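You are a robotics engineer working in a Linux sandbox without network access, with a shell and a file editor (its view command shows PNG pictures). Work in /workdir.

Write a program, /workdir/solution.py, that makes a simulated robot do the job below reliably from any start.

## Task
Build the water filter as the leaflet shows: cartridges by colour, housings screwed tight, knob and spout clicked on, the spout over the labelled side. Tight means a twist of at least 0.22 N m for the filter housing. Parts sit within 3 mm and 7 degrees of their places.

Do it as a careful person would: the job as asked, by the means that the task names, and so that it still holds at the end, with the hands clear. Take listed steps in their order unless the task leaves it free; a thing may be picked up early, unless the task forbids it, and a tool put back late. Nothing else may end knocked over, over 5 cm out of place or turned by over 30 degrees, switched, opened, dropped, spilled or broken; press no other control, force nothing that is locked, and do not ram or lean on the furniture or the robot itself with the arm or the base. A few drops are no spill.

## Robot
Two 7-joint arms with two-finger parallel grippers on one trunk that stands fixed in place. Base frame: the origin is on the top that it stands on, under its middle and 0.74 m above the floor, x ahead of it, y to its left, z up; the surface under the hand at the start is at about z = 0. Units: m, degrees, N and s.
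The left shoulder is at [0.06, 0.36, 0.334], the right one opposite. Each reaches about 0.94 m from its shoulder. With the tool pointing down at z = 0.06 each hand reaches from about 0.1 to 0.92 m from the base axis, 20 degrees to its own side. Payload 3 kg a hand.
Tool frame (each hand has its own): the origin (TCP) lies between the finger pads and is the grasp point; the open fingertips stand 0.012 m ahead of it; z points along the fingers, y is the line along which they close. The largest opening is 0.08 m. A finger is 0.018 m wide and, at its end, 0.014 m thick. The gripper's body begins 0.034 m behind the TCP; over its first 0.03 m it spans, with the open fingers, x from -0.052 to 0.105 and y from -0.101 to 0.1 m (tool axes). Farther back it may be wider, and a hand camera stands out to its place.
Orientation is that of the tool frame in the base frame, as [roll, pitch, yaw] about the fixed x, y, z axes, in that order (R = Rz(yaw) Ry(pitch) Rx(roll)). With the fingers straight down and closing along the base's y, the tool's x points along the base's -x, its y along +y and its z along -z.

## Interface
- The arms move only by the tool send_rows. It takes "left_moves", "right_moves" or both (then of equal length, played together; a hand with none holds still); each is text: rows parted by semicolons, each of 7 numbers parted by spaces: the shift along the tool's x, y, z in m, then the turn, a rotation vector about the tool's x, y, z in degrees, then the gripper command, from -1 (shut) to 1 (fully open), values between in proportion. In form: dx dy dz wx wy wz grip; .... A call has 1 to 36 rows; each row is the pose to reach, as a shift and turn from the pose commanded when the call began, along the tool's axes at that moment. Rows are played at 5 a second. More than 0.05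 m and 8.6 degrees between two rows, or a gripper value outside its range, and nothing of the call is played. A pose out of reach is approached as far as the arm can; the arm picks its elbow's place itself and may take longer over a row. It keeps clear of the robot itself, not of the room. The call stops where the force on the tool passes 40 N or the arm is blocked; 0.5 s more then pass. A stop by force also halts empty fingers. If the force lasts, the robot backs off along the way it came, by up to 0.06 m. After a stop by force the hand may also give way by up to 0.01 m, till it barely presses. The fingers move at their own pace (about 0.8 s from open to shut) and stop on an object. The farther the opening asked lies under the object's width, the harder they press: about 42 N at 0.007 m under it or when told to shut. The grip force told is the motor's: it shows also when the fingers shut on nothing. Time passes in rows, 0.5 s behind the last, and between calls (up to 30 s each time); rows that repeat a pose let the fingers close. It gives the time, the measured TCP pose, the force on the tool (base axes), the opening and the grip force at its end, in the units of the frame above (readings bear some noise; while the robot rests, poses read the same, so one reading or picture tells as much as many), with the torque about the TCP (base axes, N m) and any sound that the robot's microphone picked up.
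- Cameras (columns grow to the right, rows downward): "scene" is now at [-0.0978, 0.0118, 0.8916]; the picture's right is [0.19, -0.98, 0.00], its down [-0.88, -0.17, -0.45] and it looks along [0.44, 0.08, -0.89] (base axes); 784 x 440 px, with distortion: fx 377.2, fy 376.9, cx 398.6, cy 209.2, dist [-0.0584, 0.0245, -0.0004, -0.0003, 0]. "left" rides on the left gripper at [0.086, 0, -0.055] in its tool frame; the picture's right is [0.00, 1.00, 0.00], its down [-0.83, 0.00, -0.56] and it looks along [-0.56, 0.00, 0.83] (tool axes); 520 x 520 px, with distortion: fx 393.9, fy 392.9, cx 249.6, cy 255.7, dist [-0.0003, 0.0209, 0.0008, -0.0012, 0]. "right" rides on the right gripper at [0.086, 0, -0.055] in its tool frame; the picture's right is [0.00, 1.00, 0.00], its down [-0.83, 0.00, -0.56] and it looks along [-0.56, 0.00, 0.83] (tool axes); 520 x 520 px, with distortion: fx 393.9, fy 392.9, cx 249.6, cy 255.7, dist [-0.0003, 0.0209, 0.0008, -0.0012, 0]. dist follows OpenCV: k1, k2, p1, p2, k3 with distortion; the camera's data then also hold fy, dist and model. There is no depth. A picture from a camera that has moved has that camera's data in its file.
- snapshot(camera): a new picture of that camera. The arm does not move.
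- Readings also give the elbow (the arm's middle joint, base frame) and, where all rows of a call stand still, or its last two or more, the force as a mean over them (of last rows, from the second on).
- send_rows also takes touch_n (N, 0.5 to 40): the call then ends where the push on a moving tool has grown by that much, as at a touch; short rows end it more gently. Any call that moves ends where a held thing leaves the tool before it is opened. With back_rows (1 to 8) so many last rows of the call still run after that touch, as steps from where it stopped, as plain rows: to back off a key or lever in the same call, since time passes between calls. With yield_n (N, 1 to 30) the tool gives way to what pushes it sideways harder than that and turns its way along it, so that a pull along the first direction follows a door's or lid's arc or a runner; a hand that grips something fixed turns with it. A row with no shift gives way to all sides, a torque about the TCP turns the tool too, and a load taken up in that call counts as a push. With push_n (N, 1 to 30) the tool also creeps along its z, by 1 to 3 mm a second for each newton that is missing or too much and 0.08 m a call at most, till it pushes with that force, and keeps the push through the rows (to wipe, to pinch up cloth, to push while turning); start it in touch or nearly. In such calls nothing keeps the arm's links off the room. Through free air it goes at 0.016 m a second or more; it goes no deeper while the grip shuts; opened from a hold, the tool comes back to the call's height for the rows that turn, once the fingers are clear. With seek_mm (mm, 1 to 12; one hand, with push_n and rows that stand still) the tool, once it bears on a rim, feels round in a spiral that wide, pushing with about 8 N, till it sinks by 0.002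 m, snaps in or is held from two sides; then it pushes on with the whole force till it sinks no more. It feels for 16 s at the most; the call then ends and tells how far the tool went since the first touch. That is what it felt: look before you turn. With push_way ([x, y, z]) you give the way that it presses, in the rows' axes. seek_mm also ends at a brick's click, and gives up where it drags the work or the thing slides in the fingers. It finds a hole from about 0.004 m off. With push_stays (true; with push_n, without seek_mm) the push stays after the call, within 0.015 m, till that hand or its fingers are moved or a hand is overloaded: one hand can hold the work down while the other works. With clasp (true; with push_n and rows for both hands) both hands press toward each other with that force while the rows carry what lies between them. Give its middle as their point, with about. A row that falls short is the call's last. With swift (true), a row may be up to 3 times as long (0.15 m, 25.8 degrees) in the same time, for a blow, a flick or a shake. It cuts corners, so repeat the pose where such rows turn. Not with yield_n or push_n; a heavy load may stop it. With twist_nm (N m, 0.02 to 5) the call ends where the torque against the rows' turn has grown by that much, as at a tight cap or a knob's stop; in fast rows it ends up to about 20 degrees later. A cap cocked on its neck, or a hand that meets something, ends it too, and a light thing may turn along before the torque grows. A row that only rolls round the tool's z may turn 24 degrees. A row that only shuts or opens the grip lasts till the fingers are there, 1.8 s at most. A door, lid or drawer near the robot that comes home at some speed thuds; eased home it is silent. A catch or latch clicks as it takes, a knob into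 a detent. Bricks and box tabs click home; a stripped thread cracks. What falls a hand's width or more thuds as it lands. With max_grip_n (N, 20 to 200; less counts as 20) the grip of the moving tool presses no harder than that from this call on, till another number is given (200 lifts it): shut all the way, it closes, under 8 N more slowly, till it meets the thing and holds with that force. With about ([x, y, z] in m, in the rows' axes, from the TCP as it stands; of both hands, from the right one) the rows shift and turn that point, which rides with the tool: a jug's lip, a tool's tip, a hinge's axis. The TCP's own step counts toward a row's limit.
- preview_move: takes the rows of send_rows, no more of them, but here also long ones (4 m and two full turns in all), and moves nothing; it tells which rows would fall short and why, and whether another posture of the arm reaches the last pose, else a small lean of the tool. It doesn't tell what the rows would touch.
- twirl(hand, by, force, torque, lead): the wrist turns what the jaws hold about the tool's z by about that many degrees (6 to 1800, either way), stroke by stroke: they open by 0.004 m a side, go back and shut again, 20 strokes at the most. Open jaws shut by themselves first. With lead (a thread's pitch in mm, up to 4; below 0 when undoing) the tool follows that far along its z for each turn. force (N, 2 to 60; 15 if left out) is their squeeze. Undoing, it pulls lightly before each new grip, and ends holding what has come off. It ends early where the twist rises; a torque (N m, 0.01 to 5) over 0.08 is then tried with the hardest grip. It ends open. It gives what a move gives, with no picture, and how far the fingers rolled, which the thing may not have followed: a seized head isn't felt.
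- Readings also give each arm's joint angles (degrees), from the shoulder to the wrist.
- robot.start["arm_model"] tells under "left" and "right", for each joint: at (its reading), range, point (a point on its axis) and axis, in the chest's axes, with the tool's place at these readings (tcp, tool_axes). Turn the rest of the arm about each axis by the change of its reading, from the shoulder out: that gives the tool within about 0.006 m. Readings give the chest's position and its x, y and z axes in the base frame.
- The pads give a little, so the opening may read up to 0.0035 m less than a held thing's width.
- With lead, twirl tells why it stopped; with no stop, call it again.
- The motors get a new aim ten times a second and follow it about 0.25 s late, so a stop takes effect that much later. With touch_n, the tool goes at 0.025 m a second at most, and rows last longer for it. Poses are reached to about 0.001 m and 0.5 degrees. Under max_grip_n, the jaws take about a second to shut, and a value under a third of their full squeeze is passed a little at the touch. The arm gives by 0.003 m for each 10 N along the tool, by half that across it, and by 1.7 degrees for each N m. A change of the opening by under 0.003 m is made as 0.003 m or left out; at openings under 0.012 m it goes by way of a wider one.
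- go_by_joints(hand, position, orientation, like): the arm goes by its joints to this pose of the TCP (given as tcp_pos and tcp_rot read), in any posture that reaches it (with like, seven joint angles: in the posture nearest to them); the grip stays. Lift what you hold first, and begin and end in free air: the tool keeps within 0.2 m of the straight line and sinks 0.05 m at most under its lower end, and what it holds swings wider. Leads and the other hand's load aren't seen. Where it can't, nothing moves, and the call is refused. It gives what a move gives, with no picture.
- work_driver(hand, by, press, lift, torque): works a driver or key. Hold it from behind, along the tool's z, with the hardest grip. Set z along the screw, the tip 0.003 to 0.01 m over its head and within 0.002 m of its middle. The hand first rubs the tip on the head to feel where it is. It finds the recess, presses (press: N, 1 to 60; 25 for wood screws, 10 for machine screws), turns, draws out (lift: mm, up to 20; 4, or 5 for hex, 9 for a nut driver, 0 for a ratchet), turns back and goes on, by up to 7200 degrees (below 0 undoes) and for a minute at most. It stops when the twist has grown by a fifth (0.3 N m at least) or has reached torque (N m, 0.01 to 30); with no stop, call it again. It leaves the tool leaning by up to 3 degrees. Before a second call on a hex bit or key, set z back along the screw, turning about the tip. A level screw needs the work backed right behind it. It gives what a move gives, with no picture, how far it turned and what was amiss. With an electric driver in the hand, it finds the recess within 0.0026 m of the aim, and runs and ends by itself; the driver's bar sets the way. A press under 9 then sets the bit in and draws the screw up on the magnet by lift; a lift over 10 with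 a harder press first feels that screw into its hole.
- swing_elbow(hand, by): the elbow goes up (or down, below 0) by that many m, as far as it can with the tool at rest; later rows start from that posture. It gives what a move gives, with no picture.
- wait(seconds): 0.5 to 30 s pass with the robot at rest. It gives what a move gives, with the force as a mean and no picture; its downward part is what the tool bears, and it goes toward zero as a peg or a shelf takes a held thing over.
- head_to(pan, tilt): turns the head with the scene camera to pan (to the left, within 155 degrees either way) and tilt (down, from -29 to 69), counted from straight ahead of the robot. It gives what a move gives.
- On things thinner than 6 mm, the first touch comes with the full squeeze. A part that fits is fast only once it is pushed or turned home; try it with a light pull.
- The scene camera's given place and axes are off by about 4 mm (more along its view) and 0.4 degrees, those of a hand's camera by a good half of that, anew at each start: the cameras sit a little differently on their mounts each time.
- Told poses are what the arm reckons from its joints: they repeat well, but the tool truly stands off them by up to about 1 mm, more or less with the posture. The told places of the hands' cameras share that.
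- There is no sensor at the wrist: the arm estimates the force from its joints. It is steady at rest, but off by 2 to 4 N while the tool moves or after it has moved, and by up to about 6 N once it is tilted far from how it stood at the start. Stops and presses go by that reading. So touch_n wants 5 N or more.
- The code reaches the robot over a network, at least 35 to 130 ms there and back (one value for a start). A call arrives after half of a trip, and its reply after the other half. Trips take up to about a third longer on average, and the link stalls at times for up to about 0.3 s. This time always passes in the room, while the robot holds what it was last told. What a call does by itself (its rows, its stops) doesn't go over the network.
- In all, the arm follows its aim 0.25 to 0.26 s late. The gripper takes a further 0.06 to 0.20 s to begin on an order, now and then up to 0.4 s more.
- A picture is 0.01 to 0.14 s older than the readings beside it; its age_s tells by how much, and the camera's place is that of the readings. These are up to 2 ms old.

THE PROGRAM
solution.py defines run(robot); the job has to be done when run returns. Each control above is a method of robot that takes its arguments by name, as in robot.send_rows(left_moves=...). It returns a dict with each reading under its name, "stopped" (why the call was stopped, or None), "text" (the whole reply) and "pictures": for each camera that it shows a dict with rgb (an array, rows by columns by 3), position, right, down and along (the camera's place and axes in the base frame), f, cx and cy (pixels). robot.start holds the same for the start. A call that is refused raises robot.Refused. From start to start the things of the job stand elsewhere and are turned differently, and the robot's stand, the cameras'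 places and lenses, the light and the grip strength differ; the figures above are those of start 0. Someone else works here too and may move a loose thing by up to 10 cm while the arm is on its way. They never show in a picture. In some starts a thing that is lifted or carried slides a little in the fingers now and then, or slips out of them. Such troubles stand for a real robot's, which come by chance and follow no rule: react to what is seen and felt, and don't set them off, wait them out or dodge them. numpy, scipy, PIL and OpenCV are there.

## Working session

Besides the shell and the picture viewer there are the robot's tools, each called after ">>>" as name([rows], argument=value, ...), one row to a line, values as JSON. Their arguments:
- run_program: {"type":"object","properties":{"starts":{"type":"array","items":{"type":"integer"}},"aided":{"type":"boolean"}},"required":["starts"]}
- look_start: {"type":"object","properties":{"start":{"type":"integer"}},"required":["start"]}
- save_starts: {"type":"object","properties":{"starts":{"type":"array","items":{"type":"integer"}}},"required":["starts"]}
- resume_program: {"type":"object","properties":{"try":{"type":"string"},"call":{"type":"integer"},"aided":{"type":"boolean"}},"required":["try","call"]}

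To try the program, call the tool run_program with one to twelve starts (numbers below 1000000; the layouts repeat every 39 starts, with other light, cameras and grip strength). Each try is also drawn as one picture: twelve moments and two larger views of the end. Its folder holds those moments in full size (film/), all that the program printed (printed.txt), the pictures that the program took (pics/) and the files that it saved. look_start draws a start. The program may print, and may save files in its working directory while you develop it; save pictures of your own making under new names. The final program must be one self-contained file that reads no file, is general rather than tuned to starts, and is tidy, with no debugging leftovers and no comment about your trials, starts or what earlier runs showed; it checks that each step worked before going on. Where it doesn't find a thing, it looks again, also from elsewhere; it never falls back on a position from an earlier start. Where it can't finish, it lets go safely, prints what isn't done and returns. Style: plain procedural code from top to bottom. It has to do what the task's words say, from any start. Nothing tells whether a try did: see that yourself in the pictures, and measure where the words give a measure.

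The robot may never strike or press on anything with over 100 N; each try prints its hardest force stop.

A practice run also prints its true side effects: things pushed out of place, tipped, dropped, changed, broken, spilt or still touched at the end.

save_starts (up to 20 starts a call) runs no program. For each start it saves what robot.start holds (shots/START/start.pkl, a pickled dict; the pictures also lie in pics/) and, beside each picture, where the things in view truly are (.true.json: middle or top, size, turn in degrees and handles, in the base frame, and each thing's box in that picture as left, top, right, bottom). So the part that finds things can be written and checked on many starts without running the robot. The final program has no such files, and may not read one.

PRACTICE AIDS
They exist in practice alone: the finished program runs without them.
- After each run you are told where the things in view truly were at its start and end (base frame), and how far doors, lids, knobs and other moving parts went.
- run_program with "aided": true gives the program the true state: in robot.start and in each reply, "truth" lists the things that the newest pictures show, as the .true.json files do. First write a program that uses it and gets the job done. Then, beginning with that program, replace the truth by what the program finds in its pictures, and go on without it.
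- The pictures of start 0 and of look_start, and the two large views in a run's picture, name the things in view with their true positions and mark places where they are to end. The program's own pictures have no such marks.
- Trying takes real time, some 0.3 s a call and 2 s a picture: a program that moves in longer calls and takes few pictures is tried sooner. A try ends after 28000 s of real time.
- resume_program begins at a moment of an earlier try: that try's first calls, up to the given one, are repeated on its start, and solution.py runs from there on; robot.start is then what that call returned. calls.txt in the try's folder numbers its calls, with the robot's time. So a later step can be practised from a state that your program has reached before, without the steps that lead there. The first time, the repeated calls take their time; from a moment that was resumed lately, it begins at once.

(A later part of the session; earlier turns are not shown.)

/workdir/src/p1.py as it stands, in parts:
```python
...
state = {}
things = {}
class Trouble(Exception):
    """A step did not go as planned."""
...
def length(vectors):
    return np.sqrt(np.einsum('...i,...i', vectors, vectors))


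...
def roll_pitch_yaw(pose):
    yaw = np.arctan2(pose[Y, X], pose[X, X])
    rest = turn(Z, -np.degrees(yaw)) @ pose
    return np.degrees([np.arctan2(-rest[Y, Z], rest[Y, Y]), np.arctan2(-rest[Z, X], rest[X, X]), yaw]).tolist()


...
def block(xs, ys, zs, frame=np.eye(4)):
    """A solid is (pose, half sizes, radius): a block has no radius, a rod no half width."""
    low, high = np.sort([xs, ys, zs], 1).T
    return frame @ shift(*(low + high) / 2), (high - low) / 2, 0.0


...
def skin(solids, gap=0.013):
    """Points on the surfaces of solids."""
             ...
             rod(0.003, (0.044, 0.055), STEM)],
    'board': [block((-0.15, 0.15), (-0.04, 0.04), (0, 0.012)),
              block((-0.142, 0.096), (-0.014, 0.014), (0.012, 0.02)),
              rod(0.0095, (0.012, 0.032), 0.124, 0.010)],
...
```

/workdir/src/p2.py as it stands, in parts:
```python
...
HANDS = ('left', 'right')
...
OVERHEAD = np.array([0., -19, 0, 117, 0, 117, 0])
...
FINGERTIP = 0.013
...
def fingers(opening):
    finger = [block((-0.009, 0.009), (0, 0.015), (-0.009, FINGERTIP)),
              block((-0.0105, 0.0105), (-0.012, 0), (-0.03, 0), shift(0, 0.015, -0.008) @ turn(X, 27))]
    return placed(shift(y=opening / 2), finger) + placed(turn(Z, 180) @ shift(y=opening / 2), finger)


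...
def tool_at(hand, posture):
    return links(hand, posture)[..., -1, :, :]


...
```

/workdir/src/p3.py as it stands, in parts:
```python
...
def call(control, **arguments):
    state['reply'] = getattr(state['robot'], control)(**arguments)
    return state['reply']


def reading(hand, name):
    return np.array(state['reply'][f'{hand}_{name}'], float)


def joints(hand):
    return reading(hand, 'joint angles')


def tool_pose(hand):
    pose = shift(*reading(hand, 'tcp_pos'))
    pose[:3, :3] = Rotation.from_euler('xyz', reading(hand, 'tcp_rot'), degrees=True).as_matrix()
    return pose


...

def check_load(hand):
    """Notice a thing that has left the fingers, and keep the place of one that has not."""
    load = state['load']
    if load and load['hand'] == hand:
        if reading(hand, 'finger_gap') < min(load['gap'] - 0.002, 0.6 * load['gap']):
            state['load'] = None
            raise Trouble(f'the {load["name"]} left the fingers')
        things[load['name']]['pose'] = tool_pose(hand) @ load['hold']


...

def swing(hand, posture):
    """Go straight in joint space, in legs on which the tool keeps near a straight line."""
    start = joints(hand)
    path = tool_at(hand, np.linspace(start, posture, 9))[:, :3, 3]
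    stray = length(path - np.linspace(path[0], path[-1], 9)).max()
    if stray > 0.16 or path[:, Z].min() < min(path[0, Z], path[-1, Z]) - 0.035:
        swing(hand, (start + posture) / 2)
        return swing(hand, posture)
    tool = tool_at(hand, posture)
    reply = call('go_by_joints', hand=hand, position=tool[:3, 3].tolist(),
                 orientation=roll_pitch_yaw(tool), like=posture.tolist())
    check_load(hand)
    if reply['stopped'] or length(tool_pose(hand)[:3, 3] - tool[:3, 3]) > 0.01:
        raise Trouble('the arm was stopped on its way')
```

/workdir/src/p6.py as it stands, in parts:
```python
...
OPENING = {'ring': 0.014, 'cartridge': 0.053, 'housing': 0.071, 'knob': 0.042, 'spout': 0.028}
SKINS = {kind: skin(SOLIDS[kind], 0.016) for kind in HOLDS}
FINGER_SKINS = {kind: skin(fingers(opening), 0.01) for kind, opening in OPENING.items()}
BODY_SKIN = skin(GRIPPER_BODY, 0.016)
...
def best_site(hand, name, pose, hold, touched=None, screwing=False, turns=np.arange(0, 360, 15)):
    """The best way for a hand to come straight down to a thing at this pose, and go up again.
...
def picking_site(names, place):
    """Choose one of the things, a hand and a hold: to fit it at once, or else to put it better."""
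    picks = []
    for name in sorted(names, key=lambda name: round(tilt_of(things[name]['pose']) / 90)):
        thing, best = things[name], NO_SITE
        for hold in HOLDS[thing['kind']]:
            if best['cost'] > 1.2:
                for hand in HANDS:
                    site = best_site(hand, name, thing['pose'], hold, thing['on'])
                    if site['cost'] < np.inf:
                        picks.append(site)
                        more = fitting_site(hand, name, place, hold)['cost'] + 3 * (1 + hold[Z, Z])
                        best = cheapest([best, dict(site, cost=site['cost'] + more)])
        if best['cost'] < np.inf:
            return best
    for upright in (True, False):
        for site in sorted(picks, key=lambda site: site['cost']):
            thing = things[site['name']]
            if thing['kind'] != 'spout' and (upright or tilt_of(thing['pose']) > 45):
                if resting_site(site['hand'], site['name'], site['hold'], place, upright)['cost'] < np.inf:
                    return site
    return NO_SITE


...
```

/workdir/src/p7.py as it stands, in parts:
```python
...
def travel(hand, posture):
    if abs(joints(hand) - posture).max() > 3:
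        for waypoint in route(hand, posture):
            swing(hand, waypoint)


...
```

```bash
cd /workdir && cat dev/hooks.py dev/off.py dev/t15.py dev/v5.py dev/x1.py dev/u7.py; ls runs | tail -40; ls shots | wc -l
```

```text
# ================= dev hooks
import pickle, copy, traceback
np.set_printoptions(precision=4, suppress=True, linewidth=220)
LOG = []; DEV = {'calls': 0, 'truth': [], 'pic': 0}
KEY = {'leaflet': 'leaflet', 'base': 'filter base', 'board': 'board', 'ring': 'sealing ring', 'housing': 'housing', 'knob': 'knob', 'spout': 'spout', 'beige cartridge': 'sediment', 'black cartridge': 'carbon', 'blue cartridge': 'mineral'}
def log(*a):
    open('log.txt', 'a').write('%d t%.0f ' % (DEV['calls'], state['reply']['time']) + ' '.join(str(x) for x in a) + '\n')
def mm(v): return '[' + ' '.join('%.1f' % (1000 * x) for x in v) + ']'
def true_of(name, pose):
    kind = kind_of(name); c = (pose @ shift(z=SIZE.get(kind, (0, 0))[1] / 2))[:3, 3]
    if kind == 'spout': c = (pose @ shift(0.033, 0, 0.0825))[:3, 3]
    t = min([t for t in DEV['truth'] if KEY.get(name, KEY.get(kind)) in t['name']], key=lambda t: np.linalg.norm(c - t['centre']), default=None)
    return c, t
def err(name, pose):
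    c, t = true_of(name, pose)
    if t is None: return '?'
    yaw = np.degrees(np.arctan2(pose[1, 0], pose[0, 0])) if tilt_of(pose) < 45 else np.degrees(np.arctan2(pose[1, 2], pose[0, 2]))
    return 'err' + mm(c - t['centre']) + ' yaw %.1f/%s tilt %.1f/%s' % (yaw, t['yaw'], tilt_of(pose), t['tilt'])
class Spy:
    def __init__(s, robot): s.r = robot; s.start = robot.start; s.Refused = robot.Refused
    def __getattr__(s, control):
        def go(**a):
            DEV['calls'] += 1
            r = getattr(s.r, control)(**a)
            if control == 'snapshot':
                DEV['truth'] = r.get('truth') or []
                p = dict(r['pictures'][a['camera']]); p['png'] = cv2.imencode('.png', p.pop('rgb'))[1]
                pickle.dump(dict(p, truth=r.get('truth'), reply={k: v for k, v in state['reply'].items() if k not in ('pictures', 'truth')}, cam=a['camera'], things=things,
                                 state={k: v for k, v in state.items() if k not in ('robot', 'reply')}), open('c%04d.pkl' % DEV['calls'], 'wb'))
            else:
                extra = [l[:200] for l in r['text'].split('\n') if l and not l.startswith(('time', 'left_', 'right_', 'chest', 'head pan', 'left joint', 'right joint', 'stops so'))]
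                if extra: log('   >>', control, extra)
            return r
        return go
def feel(h):
    r = state['reply']; return 'z %.4f F %s M %s gap %s %s' % (r[h + '_tcp_pos'][2], r[h + '_ft_force'], r[h + '_moment'], r[h + '_finger_gap'], r[h + '_grip_force'])
def note(what, *a):
    if what == 'find': log(what, a[0], '%.2f' % a[1])
    elif what == 'fit': log(what, a[0], *['| %.2f %s' % (f[2], err(a[0], f[0])) for f in a[1]])
    elif what == 'hold': log(what, a[0], '%.2f %.2f' % (a[3][0][2], a[3][1][2]), err(a[0], a[1]), 'change', (as_motion(inverse(tool_pose(state['load']['hand'])) @ a[1] @ inverse(state['load']['hold'])) * [1e3, 1e3, 1e3, 1, 1, 1]).round(1))
    elif what == 'seat': log(what, a[0], '%.2f' % a[2], err(a[0], a[1]))
    elif what == 'peek':
        if 'truth' in state['robot'].start:
            state['robot'].snapshot(camera=a[0]); t = true_of(a[1], things[a[1]]['pose'])[1]; log(what, t and (t['centre'], t['tilt']), tool_pose(a[0])[:3, 3], feel(a[0]), joints(a[0]).round())
    elif what == 'down': log(what, mm(tool_pose(a[0])[:3, 3] - a[1][:3, 3]), feel(a[0]))
    elif what in ('grip', 'touch', 'seek', 'push'): log(what, a[0], a[1] if isinstance(a[1], str) else '%.1f' % (1000 * a[1]), feel(a[0]))
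    elif what == 'twist': log(what, '%.0f' % a[2], 'sum %.0f' % things[a[1]]['turned'], str(a[3])[:12], feel(a[0]), joints(a[0]).round())
    elif what in ('over', 'fitted'):
        if 'truth' in state['robot'].start:
            state['robot'].snapshot(camera=a[0]); c, t = true_of(a[1], things[a[1]]['pose']); b = true_of('base', things['base']['pose'])[1]
            if t and b:
                B = shift(*b['centre'][:2]) @ things['base']['pose'] @ inverse(things['base']['pose']) @ turn(Z, np.degrees(np.arctan2(things['base']['pose'][1, 0], things['base']['pose'][0, 0])))
                log(what, a[1], 'true offset', mm(np.array(t['centre']) - true_of(a[1], B @ a[2])[0]), 'tilt', t['tilt'], 'yaw', t['yaw'])
    else: log(what, *a)
_go_to = go_to
def go_to(site):
    log('SITE', site['hand'], site['name'], 'cost %.2f' % site['cost'], 'lean %d' % np.degrees(np.arctan2(site['hold'][0, 2], -site['hold'][2, 2])), site['pose'][:3, 3], site['above'].round(), site['back'], site['ahead']); _go_to(site)
_print = print
def print(*a): log('PRINT', *a); _print(*a)
_run = run
def run(robot):
    try: _run(Spy(robot))
    except Exception: print(traceback.format_exc()[-600:])
    _print('calls', DEV['calls'], 'time', state['reply']['time'], 'cpu', round(time.process_time()))
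import sys,pickle,glob,types,numpy as np,cv2
np.set_printoptions(precision=4,suppress=True,linewidth=220)
def build(parts=None):
    src=''.join(open(f).read() for f in sorted(glob.glob('/workdir/src/p*.py')))
    m=types.ModuleType('sol'); exec(compile(src,'sol','exec'),m.__dict__); m.note=lambda *a:None; m.time=types.SimpleNamespace(sleep=lambda s:0); return m
def load(f):
    p=pickle.load(open(f,'rb'))
    if 'png' in p: p['rgb']=cv2.imdecode(p['png'],1)
    return p
def reset(m):
    m.state.clear(); m.things.clear(); m.state.update(wood={},mount={},random=np.random.default_rng(0),load=None)
def view(m,p,cam=None):
    cam=cam or p.get('cam','right')
    class R:
        def snapshot(s,camera): return dict(p.get('reply',{}),pictures={camera:p})
    m.state['robot']=R()
    if 'reply' not in p:
        old=m.robot_solids
        if 'tool' in p:
            T=np.eye(4); T[:3,3],T[:3,:3]=p['tool']; m.robot_solids=lambda c:m.placed(T,m.fingers(p['gap']))
        else: m.robot_solids=lambda c:[]
        m.state['wood'].setdefault(cam,np.array([.55,.05,4.6]))
        v=m.take_picture(cam); m.robot_solids=old
    else: v=m.take_picture(cam)
    v['rgb']=p['rgb']; v['truth']=p.get('truth'); return v
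def overlay(m,v,items,sc=2,crop=True,hiding=[]):
    im=cv2.resize(v['rgb'][:,:,::-1],None,fx=sc,fy=sc,interpolation=cv2.INTER_CUBIC); U=[]
    for kind,T in items:
        P,N=m.outline_points(v,kind,T,hiding); uv=(m.project(v,m.apply(T,P))+.5)*sc-.5; U.append(uv)
        for q in uv: cv2.circle(im,(int(round(q[0])),int(round(q[1]))),1 if sc>2 else 0,(0,255,0),-1)
    U=np.vstack(U)
    if crop and len(U):
        a=(U.min(0)-25).clip(0).astype(int); b=(U.max(0)+25).astype(int); im=im[a[1]:b[1],a[0]:b[0]]
    return im
def sheet(ims,out,W=1600):
    rows=[];cur=[];w=0
    for i in ims:
        if w+i.shape[1]>W and cur: rows.append(cur);cur=[];w=0
        cur.append(i[:,:W]);w+=i.shape[1]
    rows.append(cur); R=[]
    for r in rows:
        H=max(i.shape[0] for i in r); x=np.hstack([cv2.copyMakeBorder(i,0,H-i.shape[0],0,0,0) for i in r]); R.append(cv2.copyMakeBorder(x,0,0,0,max(0,W-x.shape[1]),0)[:,:W])
    cv2.imwrite(out,np.vstack(R))
import copy,json
def replay(m,f,mount=None):
    """restore things and state as they were at this picture"""
    p=load(f); m.state.clear(); m.state.update(copy.deepcopy(p['state'])); m.things.clear(); m.things.update(copy.deepcopy(p['things'])); m.state['reply']=p['reply']
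    if mount is not None: m.state['mount']=mount
    class R:
        def snapshot(s,camera): return dict(pictures={camera:p})
    m.state['robot']=R(); v=m.take_picture(p['cam']); v['rgb']=p['rgb']; v['truth']=p.get('truth'); return v
def C(run,n): return f'/workdir/runs/{run}/c{n:04d}.pkl'
import sys,time,json; sys.path.insert(0,'dev')
from off import *
m=build(); S,turn=m.shift,m.turn
def truth(s):
    T=[]
    for c in ('scene','left','right'):
        for t in json.load(open(f'shots/{s}/pics/000_{c}.true.json'))['things']:
            if not any(u['name']==t['name'] and u['centre']==t['centre'] for u in T): T.append(t)
    return T
def setup(s,flip):
    reset(m); m.state['whim']=0; st=pickle.load(open(f'shots/{s}/start.pkl','rb')); v=view(m,dict(st['pictures']['scene'],reply=st),'scene'); m.hide(v,v['robot'])
    m.state['table']=m.table_limits([v]); n={}
    add=lambda name,kind,T,on=None: m.things.__setitem__(name,dict(kind=kind,pose=T,on=on))
    for t in truth(s):
        N=t['name']; P=S(*t['centre'][:2])
        def num(k): n[k]=n.get(k,0)+1; return f'{k} {n[k]}'
        if 'leaflet' in N: add('leaflet','leaflet',P@turn(2,t['yaw']+90))
        elif 'filter base' in N: add('base','base',P@turn(2,t['yaw']))
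        elif 'ribbed parts board' in N: add('board','board',P@turn(2,t['yaw'])); add('spout','spout',P@turn(2,t['yaw'])@m.SPOUT_ON_BOARD,'board')
        elif 'sealing ring' in N: add(num('ring'),'ring',P@S(z=0.02),'board')
        elif 'cartridge' in N: add({'sed':'beige','car':'black','min':'blue'}[N[:3]]+' cartridge','cartridge',P)
        elif 'valve knob' in N: add('knob','knob',P)
        elif 'filter housing' in N: add(num('housing'),'housing',P@turn(2,t['yaw']+flip)@m.lying('housing')[0] if t['tilt']>45 else P)
    m.state['reply']={h+'_joint angles':m.OVERHEAD.copy() for h in m.HANDS}
legs=[]
def travel(h,q):
    o=m.OTHER[h]
    P=m.parked(o,m.tool_at(h,q)[:3,3])
    if abs(m.joints(o)-P).max()>5:
        legs.append(len(m.route(o,P))); m.state['reply'][o+'_joint angles']=P
    legs.append(len(m.route(h,q))); m.state['reply'][h+'_joint angles']=q
def lean(hold): return round(np.degrees(np.arctan2(hold[0,2],-hold[2,2])))
def job(names,place):
    out=''
    for k in range(3):
        s=m.picking_site(names,place)
        if s['cost']==np.inf: print('[NO PICK]',end=' '); name=names[0]; break
        name,h,hold=s['name'],s['hand'],s['hold']; names=[name]; out+=h[0]+(str(lean(hold)) if lean(hold) else '')
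        travel(h,s['above']); m.state['load']=dict(hand=h,name=name,hold=hold); m.things[name]['on']=None
        s=m.fitting_site(h,name,place,hold)
        if s['cost']<np.inf: travel(h,s['above']); out+='(%.1f)'%s['cost']; break
        s=m.resting_site(h,name,hold,place,True)
        if s['cost']==np.inf: s=m.resting_site(h,name,hold,place,False)
        travel(h,s['above']); m.things[name]['pose']=s['pose']; m.state['load']=None; out+='>' if m.tilt_of(s['pose'])<1 else '_'
    m.state['load']=None; m.things[name].update(pose=m.things['base']['pose']@place,on='base')
    if 'housing' in name:
        s=m.screwing_site(name)
        if s['cost']==np.inf: out+='[NO SCREW]'
        else: travel(s['hand'],s['above']); out+='*'+s['hand'][0]+'%d'%(s['back']+s['ahead'])+('T' if lean(s['hold']) else '')
    print(out,end=' ')
if __name__=='__main__':
  for s in map(int,sys.argv[2:]):
    setup(s,int(sys.argv[1])); t0=time.time(); print(s,end=': '); legs.clear()
    free=lambda k:sorted([n for n,t in m.things.items() if t['kind']==k and t['on']!='base'],key=lambda n:m.tilt_of(m.things[n]['pose']))
    try:
        for x in m.NECKS: job(free('ring'),S(x,0,0.036))
        print('|',end=' ')
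        for x,c in zip(m.NECKS,m.COLOURS): job([c+' cartridge'],S(x,0,0.037))
        print('|',end=' ')
        for x in m.NECKS: job(free('housing'),S(x,0,0.042))
        print('|',end=' ')
        job(['knob'],S(m.STEM,0,0.045)); job(['spout'],S(m.SOCKET,0,0.042)@turn(2,-90))
    except m.Trouble as e: print('TROUBLE',e,end='')
    print('legs',len(legs),sum(legs),'t',round(time.time()-t0),flush=True)
import sys,re,time; sys.path.insert(0,'/workdir/dev')
from off import *
m=build()
exec('''
def ring_fits(view, name):
    seat = things[name]['pose']; hiding = solids_of(all_but(name))
    flat = fit([view], 'ring', seat, seat, [0.001, 0.001, 0, 0, 0, 0], hiding)
    fits = []
    for way in range(0, 360, 45):
        frame = seat @ turn(Z, way) @ shift(-0.026)
        fits.append(fit([view], 'ring', frame @ turn(Y, -16) @ shift(0.026), frame, [0.0007, 0.0007, 0, 2.5, 2, 0], hiding))
    best = max(fits, key=lambda f: f[2]); P = inverse(seat) @ best[0]
    return flat[2], best[2], tilt_of(P), np.degrees(np.arctan2(-P[Y, Z], -P[X, Z])) % 360, np.array([f[2] for f in fits]).round(2)
''',m.__dict__)
for run in sorted(glob.glob('/workdir/runs/02[12]_*')):
    for l in open(run+'/log.txt'):
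        r=re.match(r'(\d+) t\d+ seat (ring \d) ([\d.]+) .*tilt ([\d.]+)/(\d+)',l)
        if r:
            f=f'{run}/c{int(r[1]):04d}.pkl'
            v=replay(m,f); ok=m.refit([v],'base',0.002); t=time.time()
            print(run[-11:],r[1],'true',r[5],'old',r[3],r[4],'flat %.2f tilted %.2f %.0f way %.0f %s'%m.ring_fits(v,r[2]),'%.1f'%(time.time()-t))

def _run(robot):
    things.clear()
    state.update(robot=robot, reply=robot.start, grip=dict.fromkeys(HANDS, 1.0), load=None, wood={}, mount={},
                 ceiling=dict.fromkeys(HANDS, 0), random=np.random.default_rng(0), table=(1, -1, 1), whim=0)
    for hand in HANDS: slide(hand, at_height(tool_pose(hand), 0.43))
    call('head_to', pan=0, tilt=63)
    survey()
    name = min(['housing 1', 'housing 2', 'housing 3'], key=lambda n: things[n]['pose'][1, 3])
    A = np.array([-111,12,90,154,154,-29,-152.]); B = np.array([-33,-13,13,162,113,80,29.])
    hold = grasp('housing', 90, 0.05)
    site = best_site('right', name, things[name]['pose'], hold, None); _print(site['cost'], site.get('above'))
    site['above'] = A
    pick(site); S = joints('right'); _print('up', S, tool_pose('right')[:3, 3])
    _print('route', route('right', B))
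    for goal in (route('right', B)[0], B, OVERHEAD):
      for f in (1, .5, .25, .1, .03):
        S = joints('right')
        q = S + (goal - S) * f; t = tool_at('right', q)
        path = tool_at('right', np.linspace(S, q, 9))[:, :3, 3]
        _print(f, q.round(), 'sink', min(path[0, 2], path[-1, 2]) - path[:, 2].min(), 'low', path[:, 2].min())
        if path[:, 2].min() < 0.095: continue
        try:
            call('go_by_joints', hand='right', position=t[:3, 3].tolist(), orientation=roll_pitch_yaw(t), like=q.tolist()); _print('ok', joints('right'), state['reply']['time']); break
        except robot.Refused as e: _print('refused', e)
import sys,time; sys.path.insert(0,'dev')
from off import *
m=build()
run,n=sys.argv[1],int(sys.argv[2])
V=[replay(m,C(run,n+i)) for i in range(3)]; replay(m,C(run,n))
m.note=lambda w,*a: print(w,a[0],*(['%.2f'%f[2] for f in a[1]] if w=='fit' else ['%.2f'%a[1]]),end='; ')
t=time.time(); print(m.find_all(V),time.time()-t)
for k,t in m.things.items():
    c=m.middle_of(k); T=sum([v['truth'] or [] for v in V],[]); u=min(T,key=lambda u:np.linalg.norm((c-u['centre'])[:2]),default=None); print(k,t['on'],c.round(3),u and (u['name'][-8:],u['centre']),end='; ')
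013_start0
013_start39
014_start2
014_start23
015_start23
016_start23
017_start2
018_start2
019_start1
019_start10
019_start14
019_start24
019_start26
019_start28
019_start3
019_start36
019_start4
019_start5
019_start6
019_start8
020_start0
020_start1
020_start3
020_start4
021_start0
021_start4
022_start40
022_start41
022_start42
022_start44
022_start46
022_start47
022_start48
022_start49
022_start51
022_start52
022_start53
022_start54
023_start51
024_start51
39
```

```bash
cd /workdir && for s in runs/022_start*; do echo "=== $s"; grep -n "Trouble\|Traceback\|Error" $s/printed.txt | head -8; done; ls runs/022_start47 | head -5; cat runs/022_start47/log.txt | cut -c1-200 | head -120
```

```text
=== runs/022_start40
1:Trouble: the ring 1 does not lie in its seat
2:Trouble: no hand can take the part
3:Trouble: no hand can take the part
4:Traceback (most recent call last):
12:    raise Trouble('it keeps failing')
13:<run_path>.Trouble: it keeps failing
=== runs/022_start41
1:Trouble: the ring 2 does not lie in its seat
2:Trouble: no hand can take the part
3:Trouble: no hand can take the part
4:Traceback (most recent call last):
12:    raise Trouble('it keeps failing')
13:<run_path>.Trouble: it keeps failing
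=== runs/022_start42
1:Trouble: the ring 3 does not lie in its seat
2:Trouble: no hand can take the part
3:Trouble: no hand can take the part
4:Traceback (most recent call last):
12:    raise Trouble('it keeps failing')
13:<run_path>.Trouble: it keeps failing
=== runs/022_start44
1:Trouble: the beige cartridge is not where it was
2:Trouble: the housing 2 left the fingers
3:Trouble: the hand fell short of its goal
4:Trouble: the hand met something on its way
5:Trouble: the hand fell short of its goal
6:Traceback (most recent call last):
14:    raise Trouble('it keeps failing')
15:<run_path>.Trouble: it keeps failing
=== runs/022_start46
1:Trouble: the ring 2 does not lie in its seat
2:Trouble: no hand can take the part
3:Trouble: no hand can take the part
4:Traceback (most recent call last):
12:    raise Trouble('it keeps failing')
13:<run_path>.Trouble: it keeps failing
=== runs/022_start47
=== runs/022_start48
1:Trouble: the arm was stopped on its way
2:Trouble: it found no way there; nothing moved
3:Trouble: it found no way there; nothing moved
4:Traceback (most recent call last):
12:    raise Trouble('it keeps failing')
13:<run_path>.Trouble: it keeps failing
=== runs/022_start49
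=== runs/022_start51
1:Trouble: it found no way there; nothing moved
2:Trouble: it found no way there; nothing moved
3:Trouble: it found no way there; nothing moved
4:Traceback (most recent call last):
12:    raise Trouble('it keeps failing')
13:<run_path>.Trouble: it keeps failing
=== runs/022_start52
1:Trouble: the ring 3 left the fingers
2:Trouble: no hand can take the part
3:Trouble: no hand can take the part
4:Traceback (most recent call last):
12:    raise Trouble('it keeps failing')
13:<run_path>.Trouble: it keeps failing
=== runs/022_start53
1:Trouble: the ring 2 left the fingers
2:Trouble: the ring 3 left the fingers
3:Trouble: no hand can take the part
4:Traceback (most recent call last):
12:    raise Trouble('it keeps failing')
13:<run_path>.Trouble: it keeps failing
=== runs/022_start54
1:Trouble: the ring 2 left the fingers
2:Trouble: no hand can take the part
3:Trouble: no hand can take the part
4:Trouble: no hand can take the part
5:Traceback (most recent call last):
13:    raise Trouble('it keeps failing')
14:<run_path>.Trouble: it keeps failing
c0006.pkl
c0007.pkl
c0008.pkl
c0011.pkl
c0013.pkl
8 t9 find base 0.96
8 t9 fit base | 0.78 err[-3.6 -2.2 -32.0] yaw 49.3/49.0 tilt 0.0/0
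8 t9 find leaflet 0.74
8 t9 fit leaflet | 0.79 ?
8 t9 find housing 1 0.92
8 t9 fit housing 1 | 0.56 err[-1.0 -4.0 0.5] yaw 75.2/-106.0 tilt 90.0/90 | 0.72 err[0.2 -2.3 0.5] yaw -105.8/-106.0 tilt 90.0/90
8 t9 find housing 2 0.90
8 t9 fit housing 2 | 0.59 err[-2.0 -2.9 0.5] yaw 8.0/-172.0 tilt 90.0/90 | 0.73 err[0.4 -2.9 0.5] yaw -172.4/-172.0 tilt 90.0/90
8 t9 find housing 3 0.83
8 t9 fit housing 3 | 0.66 err[0.3 -2.7 0.5] yaw 62.9/-29.0 tilt 90.0/90 | 0.53 err[0.1 -2.9 0.5] yaw -117.5/-29.0 tilt 90.0/90
8 t9 find blue cartridge 0.89
8 t9 fit blue cartridge | 0.73 err[-4.7 -1.3 0.0] yaw 0.0/-122.0 tilt 0.0/0
8 t9 find black cartridge 0.88
8 t9 fit black cartridge | 0.71 err[-2.2 -0.3 0.0] yaw 0.0/154.0 tilt 0.0/0
8 t9 find beige cartridge 0.89
8 t9 fit beige cartridge | 0.68 err[-2.8 -2.0 0.0] yaw 0.0/48.0 tilt 0.0/0
8 t9 find knob 0.94
8 t9 fit knob | 0.61 err[-2.2 -1.7 0.0] yaw 0.0/-6.0 tilt 0.0/0
8 t9 find board 0.75
8 t9 fit board | 0.47 ?
8 t9 find ring 1 1.00
8 t9 fit ring 1 | 0.90 err[-3.4 -1.9 -0.5] yaw 0.0/-92.0 tilt 0.0/0
8 t9 find ring 2 0.99
8 t9 fit ring 2 | 0.88 err[-3.3 -2.5 -0.5] yaw 0.0/-92.0 tilt 0.0/0
8 t9 find ring 3 0.99
8 t9 fit ring 3 | 0.93 err[-4.2 -2.0 -0.5] yaw 0.0/-92.0 tilt 0.0/0
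8 t9 fit spout | 0.55 err[-0.3 -3.5 -1.8] yaw -91.7/-2.0 tilt 3.0/3
8 t9 survey []
17 t50 mount left 4 0.8580858830103856 [-0.0008  0.0014  0.0019 -0.1395  0.1867 -0.2174]
27 t70 mount right 4 0.8872342083175683 [-0.0018 -0.      0.0012  0.0718  0.4206 -0.1916]
32 t76 fit base | 0.78 err[-0.1 -0.6 -32.0] yaw 49.4/49.0 tilt 0.0/0
32 t76 fit leaflet | 0.74 ?
32 t76 fit housing 1 | 0.81 err[-1.1 -0.2 0.5] yaw -105.7/-106.0 tilt 90.0/90 | 0.55 err[-1.8 -2.2 0.5] yaw 74.7/-106.0 tilt 90.0/90
32 t76 fit housing 2 | 0.82 err[-1.1 -0.4 0.5] yaw -172.4/-172.0 tilt 90.0/90 | 0.57 err[1.0 -0.4 0.5] yaw 7.4/-172.0 tilt 90.0/90
32 t76 fit housing 3 | 0.86 err[-1.1 -1.6 0.5] yaw 63.5/-29.0 tilt 90.0/90 | 0.63 err[-1.1 -1.5 0.5] yaw -116.9/-29.0 tilt 90.0/90
32 t76 fit blue cartridge | 0.69 err[-2.1 -0.3 0.0] yaw 0.0/-122.0 tilt 0.0/0
32 t76 fit black cartridge | 0.71 err[-0.6 0.9 0.0] yaw 0.0/154.0 tilt 0.0/0
32 t76 fit beige cartridge | 0.67 err[-0.6 -0.7 0.0] yaw 0.0/48.0 tilt 0.0/0
32 t76 fit knob | 0.61 err[0.3 -0.4 0.0] yaw 0.0/-6.0 tilt 0.0/0
32 t76 fit board | 0.66 ?
32 t76 fit ring 1 | 0.91 err[-0.7 0.3 -0.5] yaw -2.1/-92.0 tilt 0.0/0
32 t76 fit ring 2 | 0.85 err[-0.2 0.4 -0.5] yaw -2.1/-92.0 tilt 0.0/0
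32 t76 fit ring 3 | 0.91 err[-1.0 0.6 -0.5] yaw -2.1/-92.0 tilt 0.0/0
32 t76 fit spout | 0.63 err[-1.5 0.2 -1.8] yaw -92.2/-2.0 tilt 3.0/3
32 t76 survey []
32 t76 colours ('beige', 'black', 'blue')
33 t83 SITE left ring 1 cost 0.61 lean 0 [0.4803 0.2063 0.02  ] [ 20. -10.   3. 147.   1.  43. -25.] 0.0 0.0
36 t87 fit ring 1 | 0.93 err[-1.1 -0.7 -0.5] yaw -2.1/-92.0 tilt 0.0/0
39 t91 fit ring 1 | 0.92 err[-1.3 -0.5 -0.5] yaw -2.1/-92.0 tilt 0.0/0
41 t95 down [-0.3 0.3 2.8] z 0.0358 F [0.9, 0.7, -1.1] M [-0.03, 0.02, 0.22] gap 0.0136 0.0
43 t98 grip left ring 1 z 0.0334 F [-0.3, 0.5, -0.4] M [0.04, -0.14, 0.12] gap 0.0049 20.0
44 t100 SITE left ring 1 cost 0.26 lean 0 [ 0.1631 -0.0121  0.037 ] [ 75. -24.  -0. 160.  -0.  43. -86.] 0.0 0.0
46 t103 hold ring 1 0.97 0.97 err[0.8 0.2 -0.8] yaw 19.2/155.0 tilt 1.1/1 change [ 0.8 -0.6  0.8 -0.7 -0.9 -0. ]
46 t103 fit base | 0.75 err[-0.3 0.4 -32.0] yaw 49.6/49.0 tilt 0.0/0
49 t107 hold ring 1 0.95 0.96 err[1.0 -0.0 -0.2] yaw 19.5/155.0 tilt 0.4/0 change [-0.6 -0.2 -0.1  0.  -0.3  0. ]
49 t107 fit base | 0.62 err[-0.8 0.1 -32.0] yaw 49.7/49.0 tilt 0.0/0
51 t108 over ring 1 true offset [-0.7 -0.1 32.5] tilt 1 yaw 155.0
56 t114 fitted ring 1 true offset [0.3 -0.1 0.5] tilt 0 yaw 153.0
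57 t114 seat ring 1 0.97 err[0.2 0.5 0.3] yaw 49.7/153.0 tilt 1.0/0
58 t116 SITE left ring 2 cost 0.58 lean 0 [0.4738 0.0324 0.02  ] [ 37.   1.   3. 134.  -0.  45. -68.] 0.0 0.0
60 t118 fit ring 2 | 0.95 err[0.1 -0.0 -0.5] yaw -2.1/-92.0 tilt 0.0/0
63 t121 fit ring 2 | 0.93 err[-0.4 0.5 -0.5] yaw -2.1/-92.0 tilt 0.0/0
65 t125 down [-0.7 0.1 2.9] z 0.0359 F [-0.9, -1.0, -2.5] M [0.26, 0.03, 0.14] gap 0.0151 0.1
67 t128 grip left ring 2 z 0.0325 F [-0.3, 0.6, -0.9] M [-0.13, -0.08, 0.12] gap 0.0052 19.5
68 t131 SITE left ring 2 cost 0.27 lean 0 [0.2178 0.053  0.037 ] [ 66. -30.  -0. 165.  -0.  45. -34.] 0.0 0.0
70 t132 hold ring 2 0.96 0.96 err[-0.7 0.5 -0.9] yaw 79.8/-85.0 tilt 2.8/3 change [ 0.3 -1.9  0.7 -2.7  0.1 -0. ]
70 t132 fit base | 0.83 err[-0.6 -0.6 -32.0] yaw 49.5/49.0 tilt 0.0/0
73 t136 hold ring 2 0.94 0.94 err[-0.4 0.5 -0.9] yaw 79.3/-85.0 tilt 0.1/0 change [-0.1 -0.9  0.6  0.  -0.1  0. ]
73 t136 fit base | 0.70 err[-0.8 -0.5 -32.0] yaw 49.6/49.0 tilt 0.0/0
75 t138 over ring 2 true offset [0.4 -1.9 31.5] tilt 1 yaw -85.0
80 t144 fitted ring 2 true offset [-0.6 -0.9 0.5] tilt 0 yaw -85.0
81 t144 seat ring 2 0.97 err[-1.0 0.3 0.8] yaw 49.6/-85.0 tilt 0.8/0
82 t146 SITE left ring 3 cost 0.56 lean 0 [0.477  0.1196 0.02  ] [ 34.  -6.  -2. 143.  -0.  43. -60.] 0.0 0.0
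84 t148 fit ring 3 | 0.94 err[-1.0 -0.1 -0.5] yaw -2.1/-92.0 tilt 0.0/0
87 t152 fit ring 3 | 0.92 err[-1.1 0.5 -0.5] yaw -2.1/-92.0 tilt 0.0/0
89 t155 down [-0.1 -0.2 3.0] z 0.0360 F [0.1, 0.9, -0.9] M [-0.04, -0.2, 0.03] gap 0.0151 0.0
91 t158 grip left ring 3 z 0.0333 F [0.3, 0.1, 0.1] M [0.0, -0.05, 0.01] gap 0.0049 19.5
92 t161 SITE left ring 3 cost 0.30 lean 0 [0.2729 0.1172 0.037 ] [ 50. -26.   0. 162.   0.  44.  70.] 0.0 0.0
94 t165 hold ring 3 0.95 0.79 err[-0.5 -1.6 -0.7] yaw -160.7/20.0 tilt 0.7/0 change [ 1.4 -1.8  1.  -0.5 -0.8 -0. ]
94 t165 fit base | 0.88 err[0.2 -1.1 -32.0] yaw 49.5/49.0 tilt 0.0/0
97 t169 hold ring 3 0.97 0.97 err[-1.2 -1.6 -0.3] yaw -160.2/20.0 tilt 0.4/1 change [ 0.2  0.1  0.  -0.3  0.4  0. ]
97 t169 fit base | 0.73 err[-0.0 -1.1 -32.0] yaw 49.6/49.0 tilt 0.0/0
99 t170 over ring 3 true offset [1.3 0.4 32.5] tilt 1 yaw 20.0
104 t175 fitted ring 3 true offset [0.3 0.4 8.5] tilt 16 yaw 20.0
105 t175 seat ring 3 0.95 err[-0.6 -1.4 -0.6] yaw 49.8/20.0 tilt 15.1/16
106 t177 SITE right ring 3 cost 0.27 lean 0 [0.2737 0.1165 0.037 ] [ 65.   3.   1. 131.  -0.  46. -46.] 0.0 0.0
112 t188    >> send_rows ["stopped in row 7 (right hand): the force on the tool changed by as much as was asked; the commanded pose now lies on the row's line, as far along as the tool got"]
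112 t190 push right 0.0 z 0.0632 F [-0.5, 1.6, 1.4] M [-0.13, 0.01, -0.1] gap 0.049 0.2
114 t193 seat ring 3 0.62 err[1.3 -2.6 -10.9] yaw 49.8/23.0 tilt 8.3/14
115 t194 SITE right ring 3 cost 0.24 lean 0 [0.2737 0.1165 0.037 ] [ 64.   3.   2. 131.  -0.  46. -43.] 0.0 0.0
118 t200 push right 0.0 z 0.0549 F [-0.4, 1.1, 0.3] M [0.12, 0.07, 0.18] gap 0.049 0.1
120 t202 seat ring 3 0.99 err[0.8 -1.1 0.6] yaw 49.6/23.0 tilt 0.9/0
121 t204 SITE right beige cartridge cost 0.63 lean 0 [0.3614 0.3073 0.    ] [ 65.  36.   1.  70.  -0.  75. -54.] 0.0 0.0
123 t207 fit beige cartridge | 0.65 err[1.4 -0.6 0.0] yaw 0.0/48.0 tilt 0.0/0
126 t211 fit beige cartridge | 0.69 err[1.7 -1.2 0.0] yaw 0.0/48.0 tilt 0.0/0
128 t215 down [-0.4 0.2 2.5] z 0.0995 F [-0.3, 0.9, 0.8] M [0.09, 0.12, 0.26] gap 0.0531 0.0
130 t217 grip right beige cartridge z 0.0978 F [-1.2, 0.7, 1.2] M [0.1, 0.12, 0.08] gap 0.0348 38.2
131 t221 SITE right beige cartridge cost 0.24 lean 0 [ 0.1634 -0.0129  0.037 ] [ 74. -32.  -1. 153.  -0.  59. -66.] 0.0 0.0
133 t224 hold beige cartridge 0.68 0.68 err[1.3 -0.5 -0.4] yaw -40.4/68.0 tilt 0.7/1 change [-0.7 -0.4  1.1 -0.5  0.  -0. ]
133 t224 fit base | 0.88 err[-0.1 0.6 -32.0] yaw 49.7/50.0 tilt 0.0/0
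136 t228 hold beige cartridge 0.71 0.71 err[0.8 -0.1 -0.7] yaw -40.4/67.0 tilt 0.2/0 change [ 0.3  0.1  0.3 -0.   0.   0. ]
136 t228 fit base | 0.87 err[-0.0 0.5 -32.0] yaw 49.7/50.0 tilt 0.0/0
138 t230 over beige cartridge true offset [-0.6 0.9 33.0] tilt 0 yaw 67.0
139 t230    >> send_rows ["stopped in row 10 (right hand): the force on the tool changed by as much as was asked; the commanded pose now lies on the row's line, as far along as the tool got"]
139 t233 touch right -1.0 z 0.1344 F [-0.6, 0.5, 4.3] M [-0.14, 0.22, 0.12] gap 0.0348 37.4
142 t236 fitted beige cartridge true offset [-1.6 -0.1 0.0] tilt 0 yaw 67.0
143 t238 SITE left black cartridge cost 0.48 lean 0 [0.4734 0.5109 0.    ] [-20. -17.   0. 140.   0.  57. -50.] 0.0 0.0
147 t244 fit black cartridge | 0.63 err[-0.5 -0.9 0.0] yaw 0.0/154.0 tilt 0.0/0
150 t248 fit black cartridge | 0.70 err[-1.0 -0.6 0.0] yaw 0.0/154.0 tilt 0.0/0
152 t252 down [-0.2 -0.7 2.7] z 0.0997 F [0.0, 0.3, 0.4] M [0.19, -0.02, 0.08] gap 0.0525 0.1
154 t254 grip left black cartridge z 0.0979 F [1.0, -0.2, -0.4] M [0.04, 0.1, 0.08] gap 0.0357 37.8
155 t257 SITE left black cartridge cost 0.27 lean 0 [0.2186 0.0544 0.037 ] [ 62. -36.   1. 156.   0.  60. -38.] 0.0 0.0
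157 t260 hold black cartridge 0.70 0.70 err[-0.2 0.0 -0.5] yaw 79.6/84.0 tilt 0.2/0 change [-0.8 -0.3  1.3 -0.4  0.1  0. ]
157 t260 fit base | 0.97 err[-1.0 -0.5 -32.0] yaw 49.8/50.0 tilt 0.0/0
160 t264 hold black cartridge 0.72 0.72 err[-0.4 -0.0 -0.4] yaw 80.0/84.0 tilt 0.2/0 change [-0.1 -0.3  0.1  0.1 -0.   0. ]
160 t264 fit base | 0.82 err[-0.9 -0.5 -32.0] yaw 49.7/50.0 tilt 0.0/0
162 t266 over black cartridge true offset [-0.7 -0.8 33.0] tilt 0 yaw 84.0
163 t266    >> send_rows ["stopped in row 10 (left hand): the force on the tool changed by as much as was asked; the commanded pose now lies on the row's line, as far along as the tool got"]
163 t269 touch left -0.7 z 0.1347 F [1.1, 1.4, 0.6] M [-0.03, 0.16, 0.17] gap 0.0357 38.7
166 t273 fitted black cartridge true offset [-0.7 -0.8 0.0] tilt 0 yaw 85.0
```

View /workdir/start0/pics/000_scene.png

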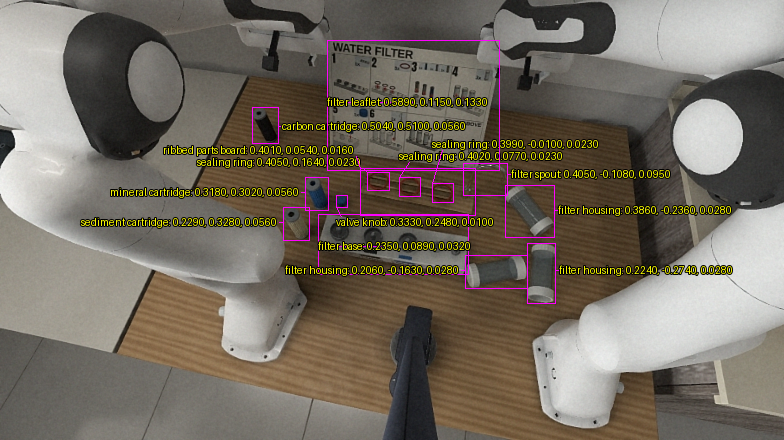

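```bash
cd /workdir && cp -r src src_bak1 && python3 - <<'EOF'
import re
def sub(f,a,b,n=1):
    s=open(f).read(); assert s.count(a)>=1,(f,a); open(f,'w').write(s.replace(a,b) if n==0 else s.replace(a,b,n))
sub('src/p3.py','''def check_load(hand):
    """Notice a thing that has left the fingers, and keep the place of one that has not."""
    load = state['load']
    if load and load['hand'] == hand:
        if reading(hand, 'finger_gap') < min(load['gap'] - 0.002, 0.6 * load['gap']):
            state['load'] = None
            raise''','''def lose(name):
    """Forget where a thing is; from now on it may lie in any way."""
    del things[name]
    state['lost'].add(name)


def check_load(hand):
    """Notice a thing that has left the fingers, and keep the place of one that has not."""
    load = state['load']
    if load and load['hand'] == hand:
        if ('left the tool' in (state['reply']['stopped'] or '')
                or reading(hand, 'finger_gap') < min(load['gap'] - 0.002, 0.6 * load['gap'])):
            state['load'] = None
            lose(load['name'])
            raise''')
s=open('src/p3.py').read()
i=s.index('def swing(')
s=s[:i]+'''def swing(hand, posture):
    """Go straight in joint space, in legs on which the tool keeps near a straight line."""
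    start = joints(hand)
    path = tool_at(hand, np.linspace(start, posture, 9))[:, :3, 3]
    stray = length(path - np.linspace(path[0], path[-1], 9)).max()
    if stray < 0.16 and path[:, Z].min() > min(path[0, Z], path[-1, Z]) - 0.035:
        try:
            reply = call('go_by_joints', hand=hand, position=path[-1].tolist(),
                         orientation=roll_pitch_yaw(tool_at(hand, posture)), like=posture.tolist())
            check_load(hand)
            if reply['stopped'] or length(tool_pose(hand)[:3, 3] - path[-1]) > 0.01:
                raise Trouble('the arm was stopped on its way')
            return
        except state['robot'].Refused:
            if abs(posture - start).max() < 4:
                raise
    swing(hand, (start + posture) / 2)
    swing(hand, posture)

'''
open('src/p3.py','w').write(s)
sub('src/p1.py',"""    'board': [block((-0.15, 0.15), (-0.04, 0.04), (0, 0.012)),
              block((-0.142, 0.096), (-0.014, 0.014), (0.012, 0.02)),""","""    'board': [block((-0.15, 0.15), (-0.04, 0.04), (0, 0.011)),
              block((-0.142, 0.096), (-0.014, 0.014), (0.011, 0.019)),""")
sub('src/p6.py',"FINGER_SKINS = {kind: skin(fingers(opening), 0.01) for kind, opening in OPENING.items()}",
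"FINGER_SKINS = {kind: np.minimum(skin(fingers(opening), 0.01), [1, 1, FINGERTIP - 0.002])\n                for kind, opening in OPENING.items()}")
sub('src/p6.py',"best_site(hand, name, thing['pose'], hold, thing['on'])","best_site(hand, name, thing['pose'], hold)")
sub('src/p7.py',"""    for hand in HANDS:
        travel(hand, OVERHEAD)""","""    for hand in sorted(HANDS, key=lambda hand: tool_pose(hand)[Z, 3]):
        travel(hand, OVERHEAD)""")
sub('dev/off.py',"load=None)","load=None,lost=set())")
EOF
export OMP_NUM_THREADS=1; (timeout 570 python3 dev/t15.py 0 6 11 20 23 31 38 0 1 2 3 4 5 7 8 9 10 12 13 14 > /tmp/a.txt 2>&1 &) ; timeout 570 python3 dev/t15.py 180 6 11 20 23 31 38 15 16 17 18 19 21 22 24 25 26 27 28 29 > /tmp/b.txt 2>&1; sleep 3; cat /tmp/a.txt /tmp/b.txt
```

```text
Traceback (most recent call last):
  File "/workdir/dev/t15.py", line 53, in <module>
    setup(s,int(sys.argv[1])); t0=time.time(); print(s,end=': '); legs.clear()
    ~~~~~^^^^^^^^^^^^^^^^^^^^
  File "/workdir/dev/t15.py", line 11, in setup
    reset(m); m.state['whim']=0; st=pickle.load(open(f'shots/{s}/start.pkl','rb')); v=view(m,dict(st['pictures']['scene'],reply=st),'scene'); m.hide(v,v['robot'])
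                                                                                      ~~~~^^^^^^^^^^^^^^^^^^^^^^^^^^^^^^^^^^^^^^^^^^^^^^^^^^
  File "/workdir/dev/off.py", line 24, in view
    else: v=m.take_picture(cam)
            ~~~~~~~~~~~~~~^^^^^
  File "sol", line 501, in take_picture
  File "sol", line 487, in robot_solids
  File "sol", line 340, in joints
  File "sol", line 336, in reading
KeyError: 'reply'
Traceback (most recent call last):
  File "/workdir/dev/t15.py", line 53, in <module>
    setup(s,int(sys.argv[1])); t0=time.time(); print(s,end=': '); legs.clear()
    ~~~~~^^^^^^^^^^^^^^^^^^^^
  File "/workdir/dev/t15.py", line 11, in setup
    reset(m); m.state['whim']=0; st=pickle.load(open(f'shots/{s}/start.pkl','rb')); v=view(m,dict(st['pictures']['scene'],reply=st),'scene'); m.hide(v,v['robot'])
                                                                                      ~~~~^^^^^^^^^^^^^^^^^^^^^^^^^^^^^^^^^^^^^^^^^^^^^^^^^^
  File "/workdir/dev/off.py", line 24, in view
    else: v=m.take_picture(cam)
            ~~~~~~~~~~~~~~^^^^^
  File "sol", line 501, in take_picture
  File "sol", line 487, in robot_solids
  File "sol", line 340, in joints
  File "sol", line 336, in reading
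KeyError: 'reply'
```

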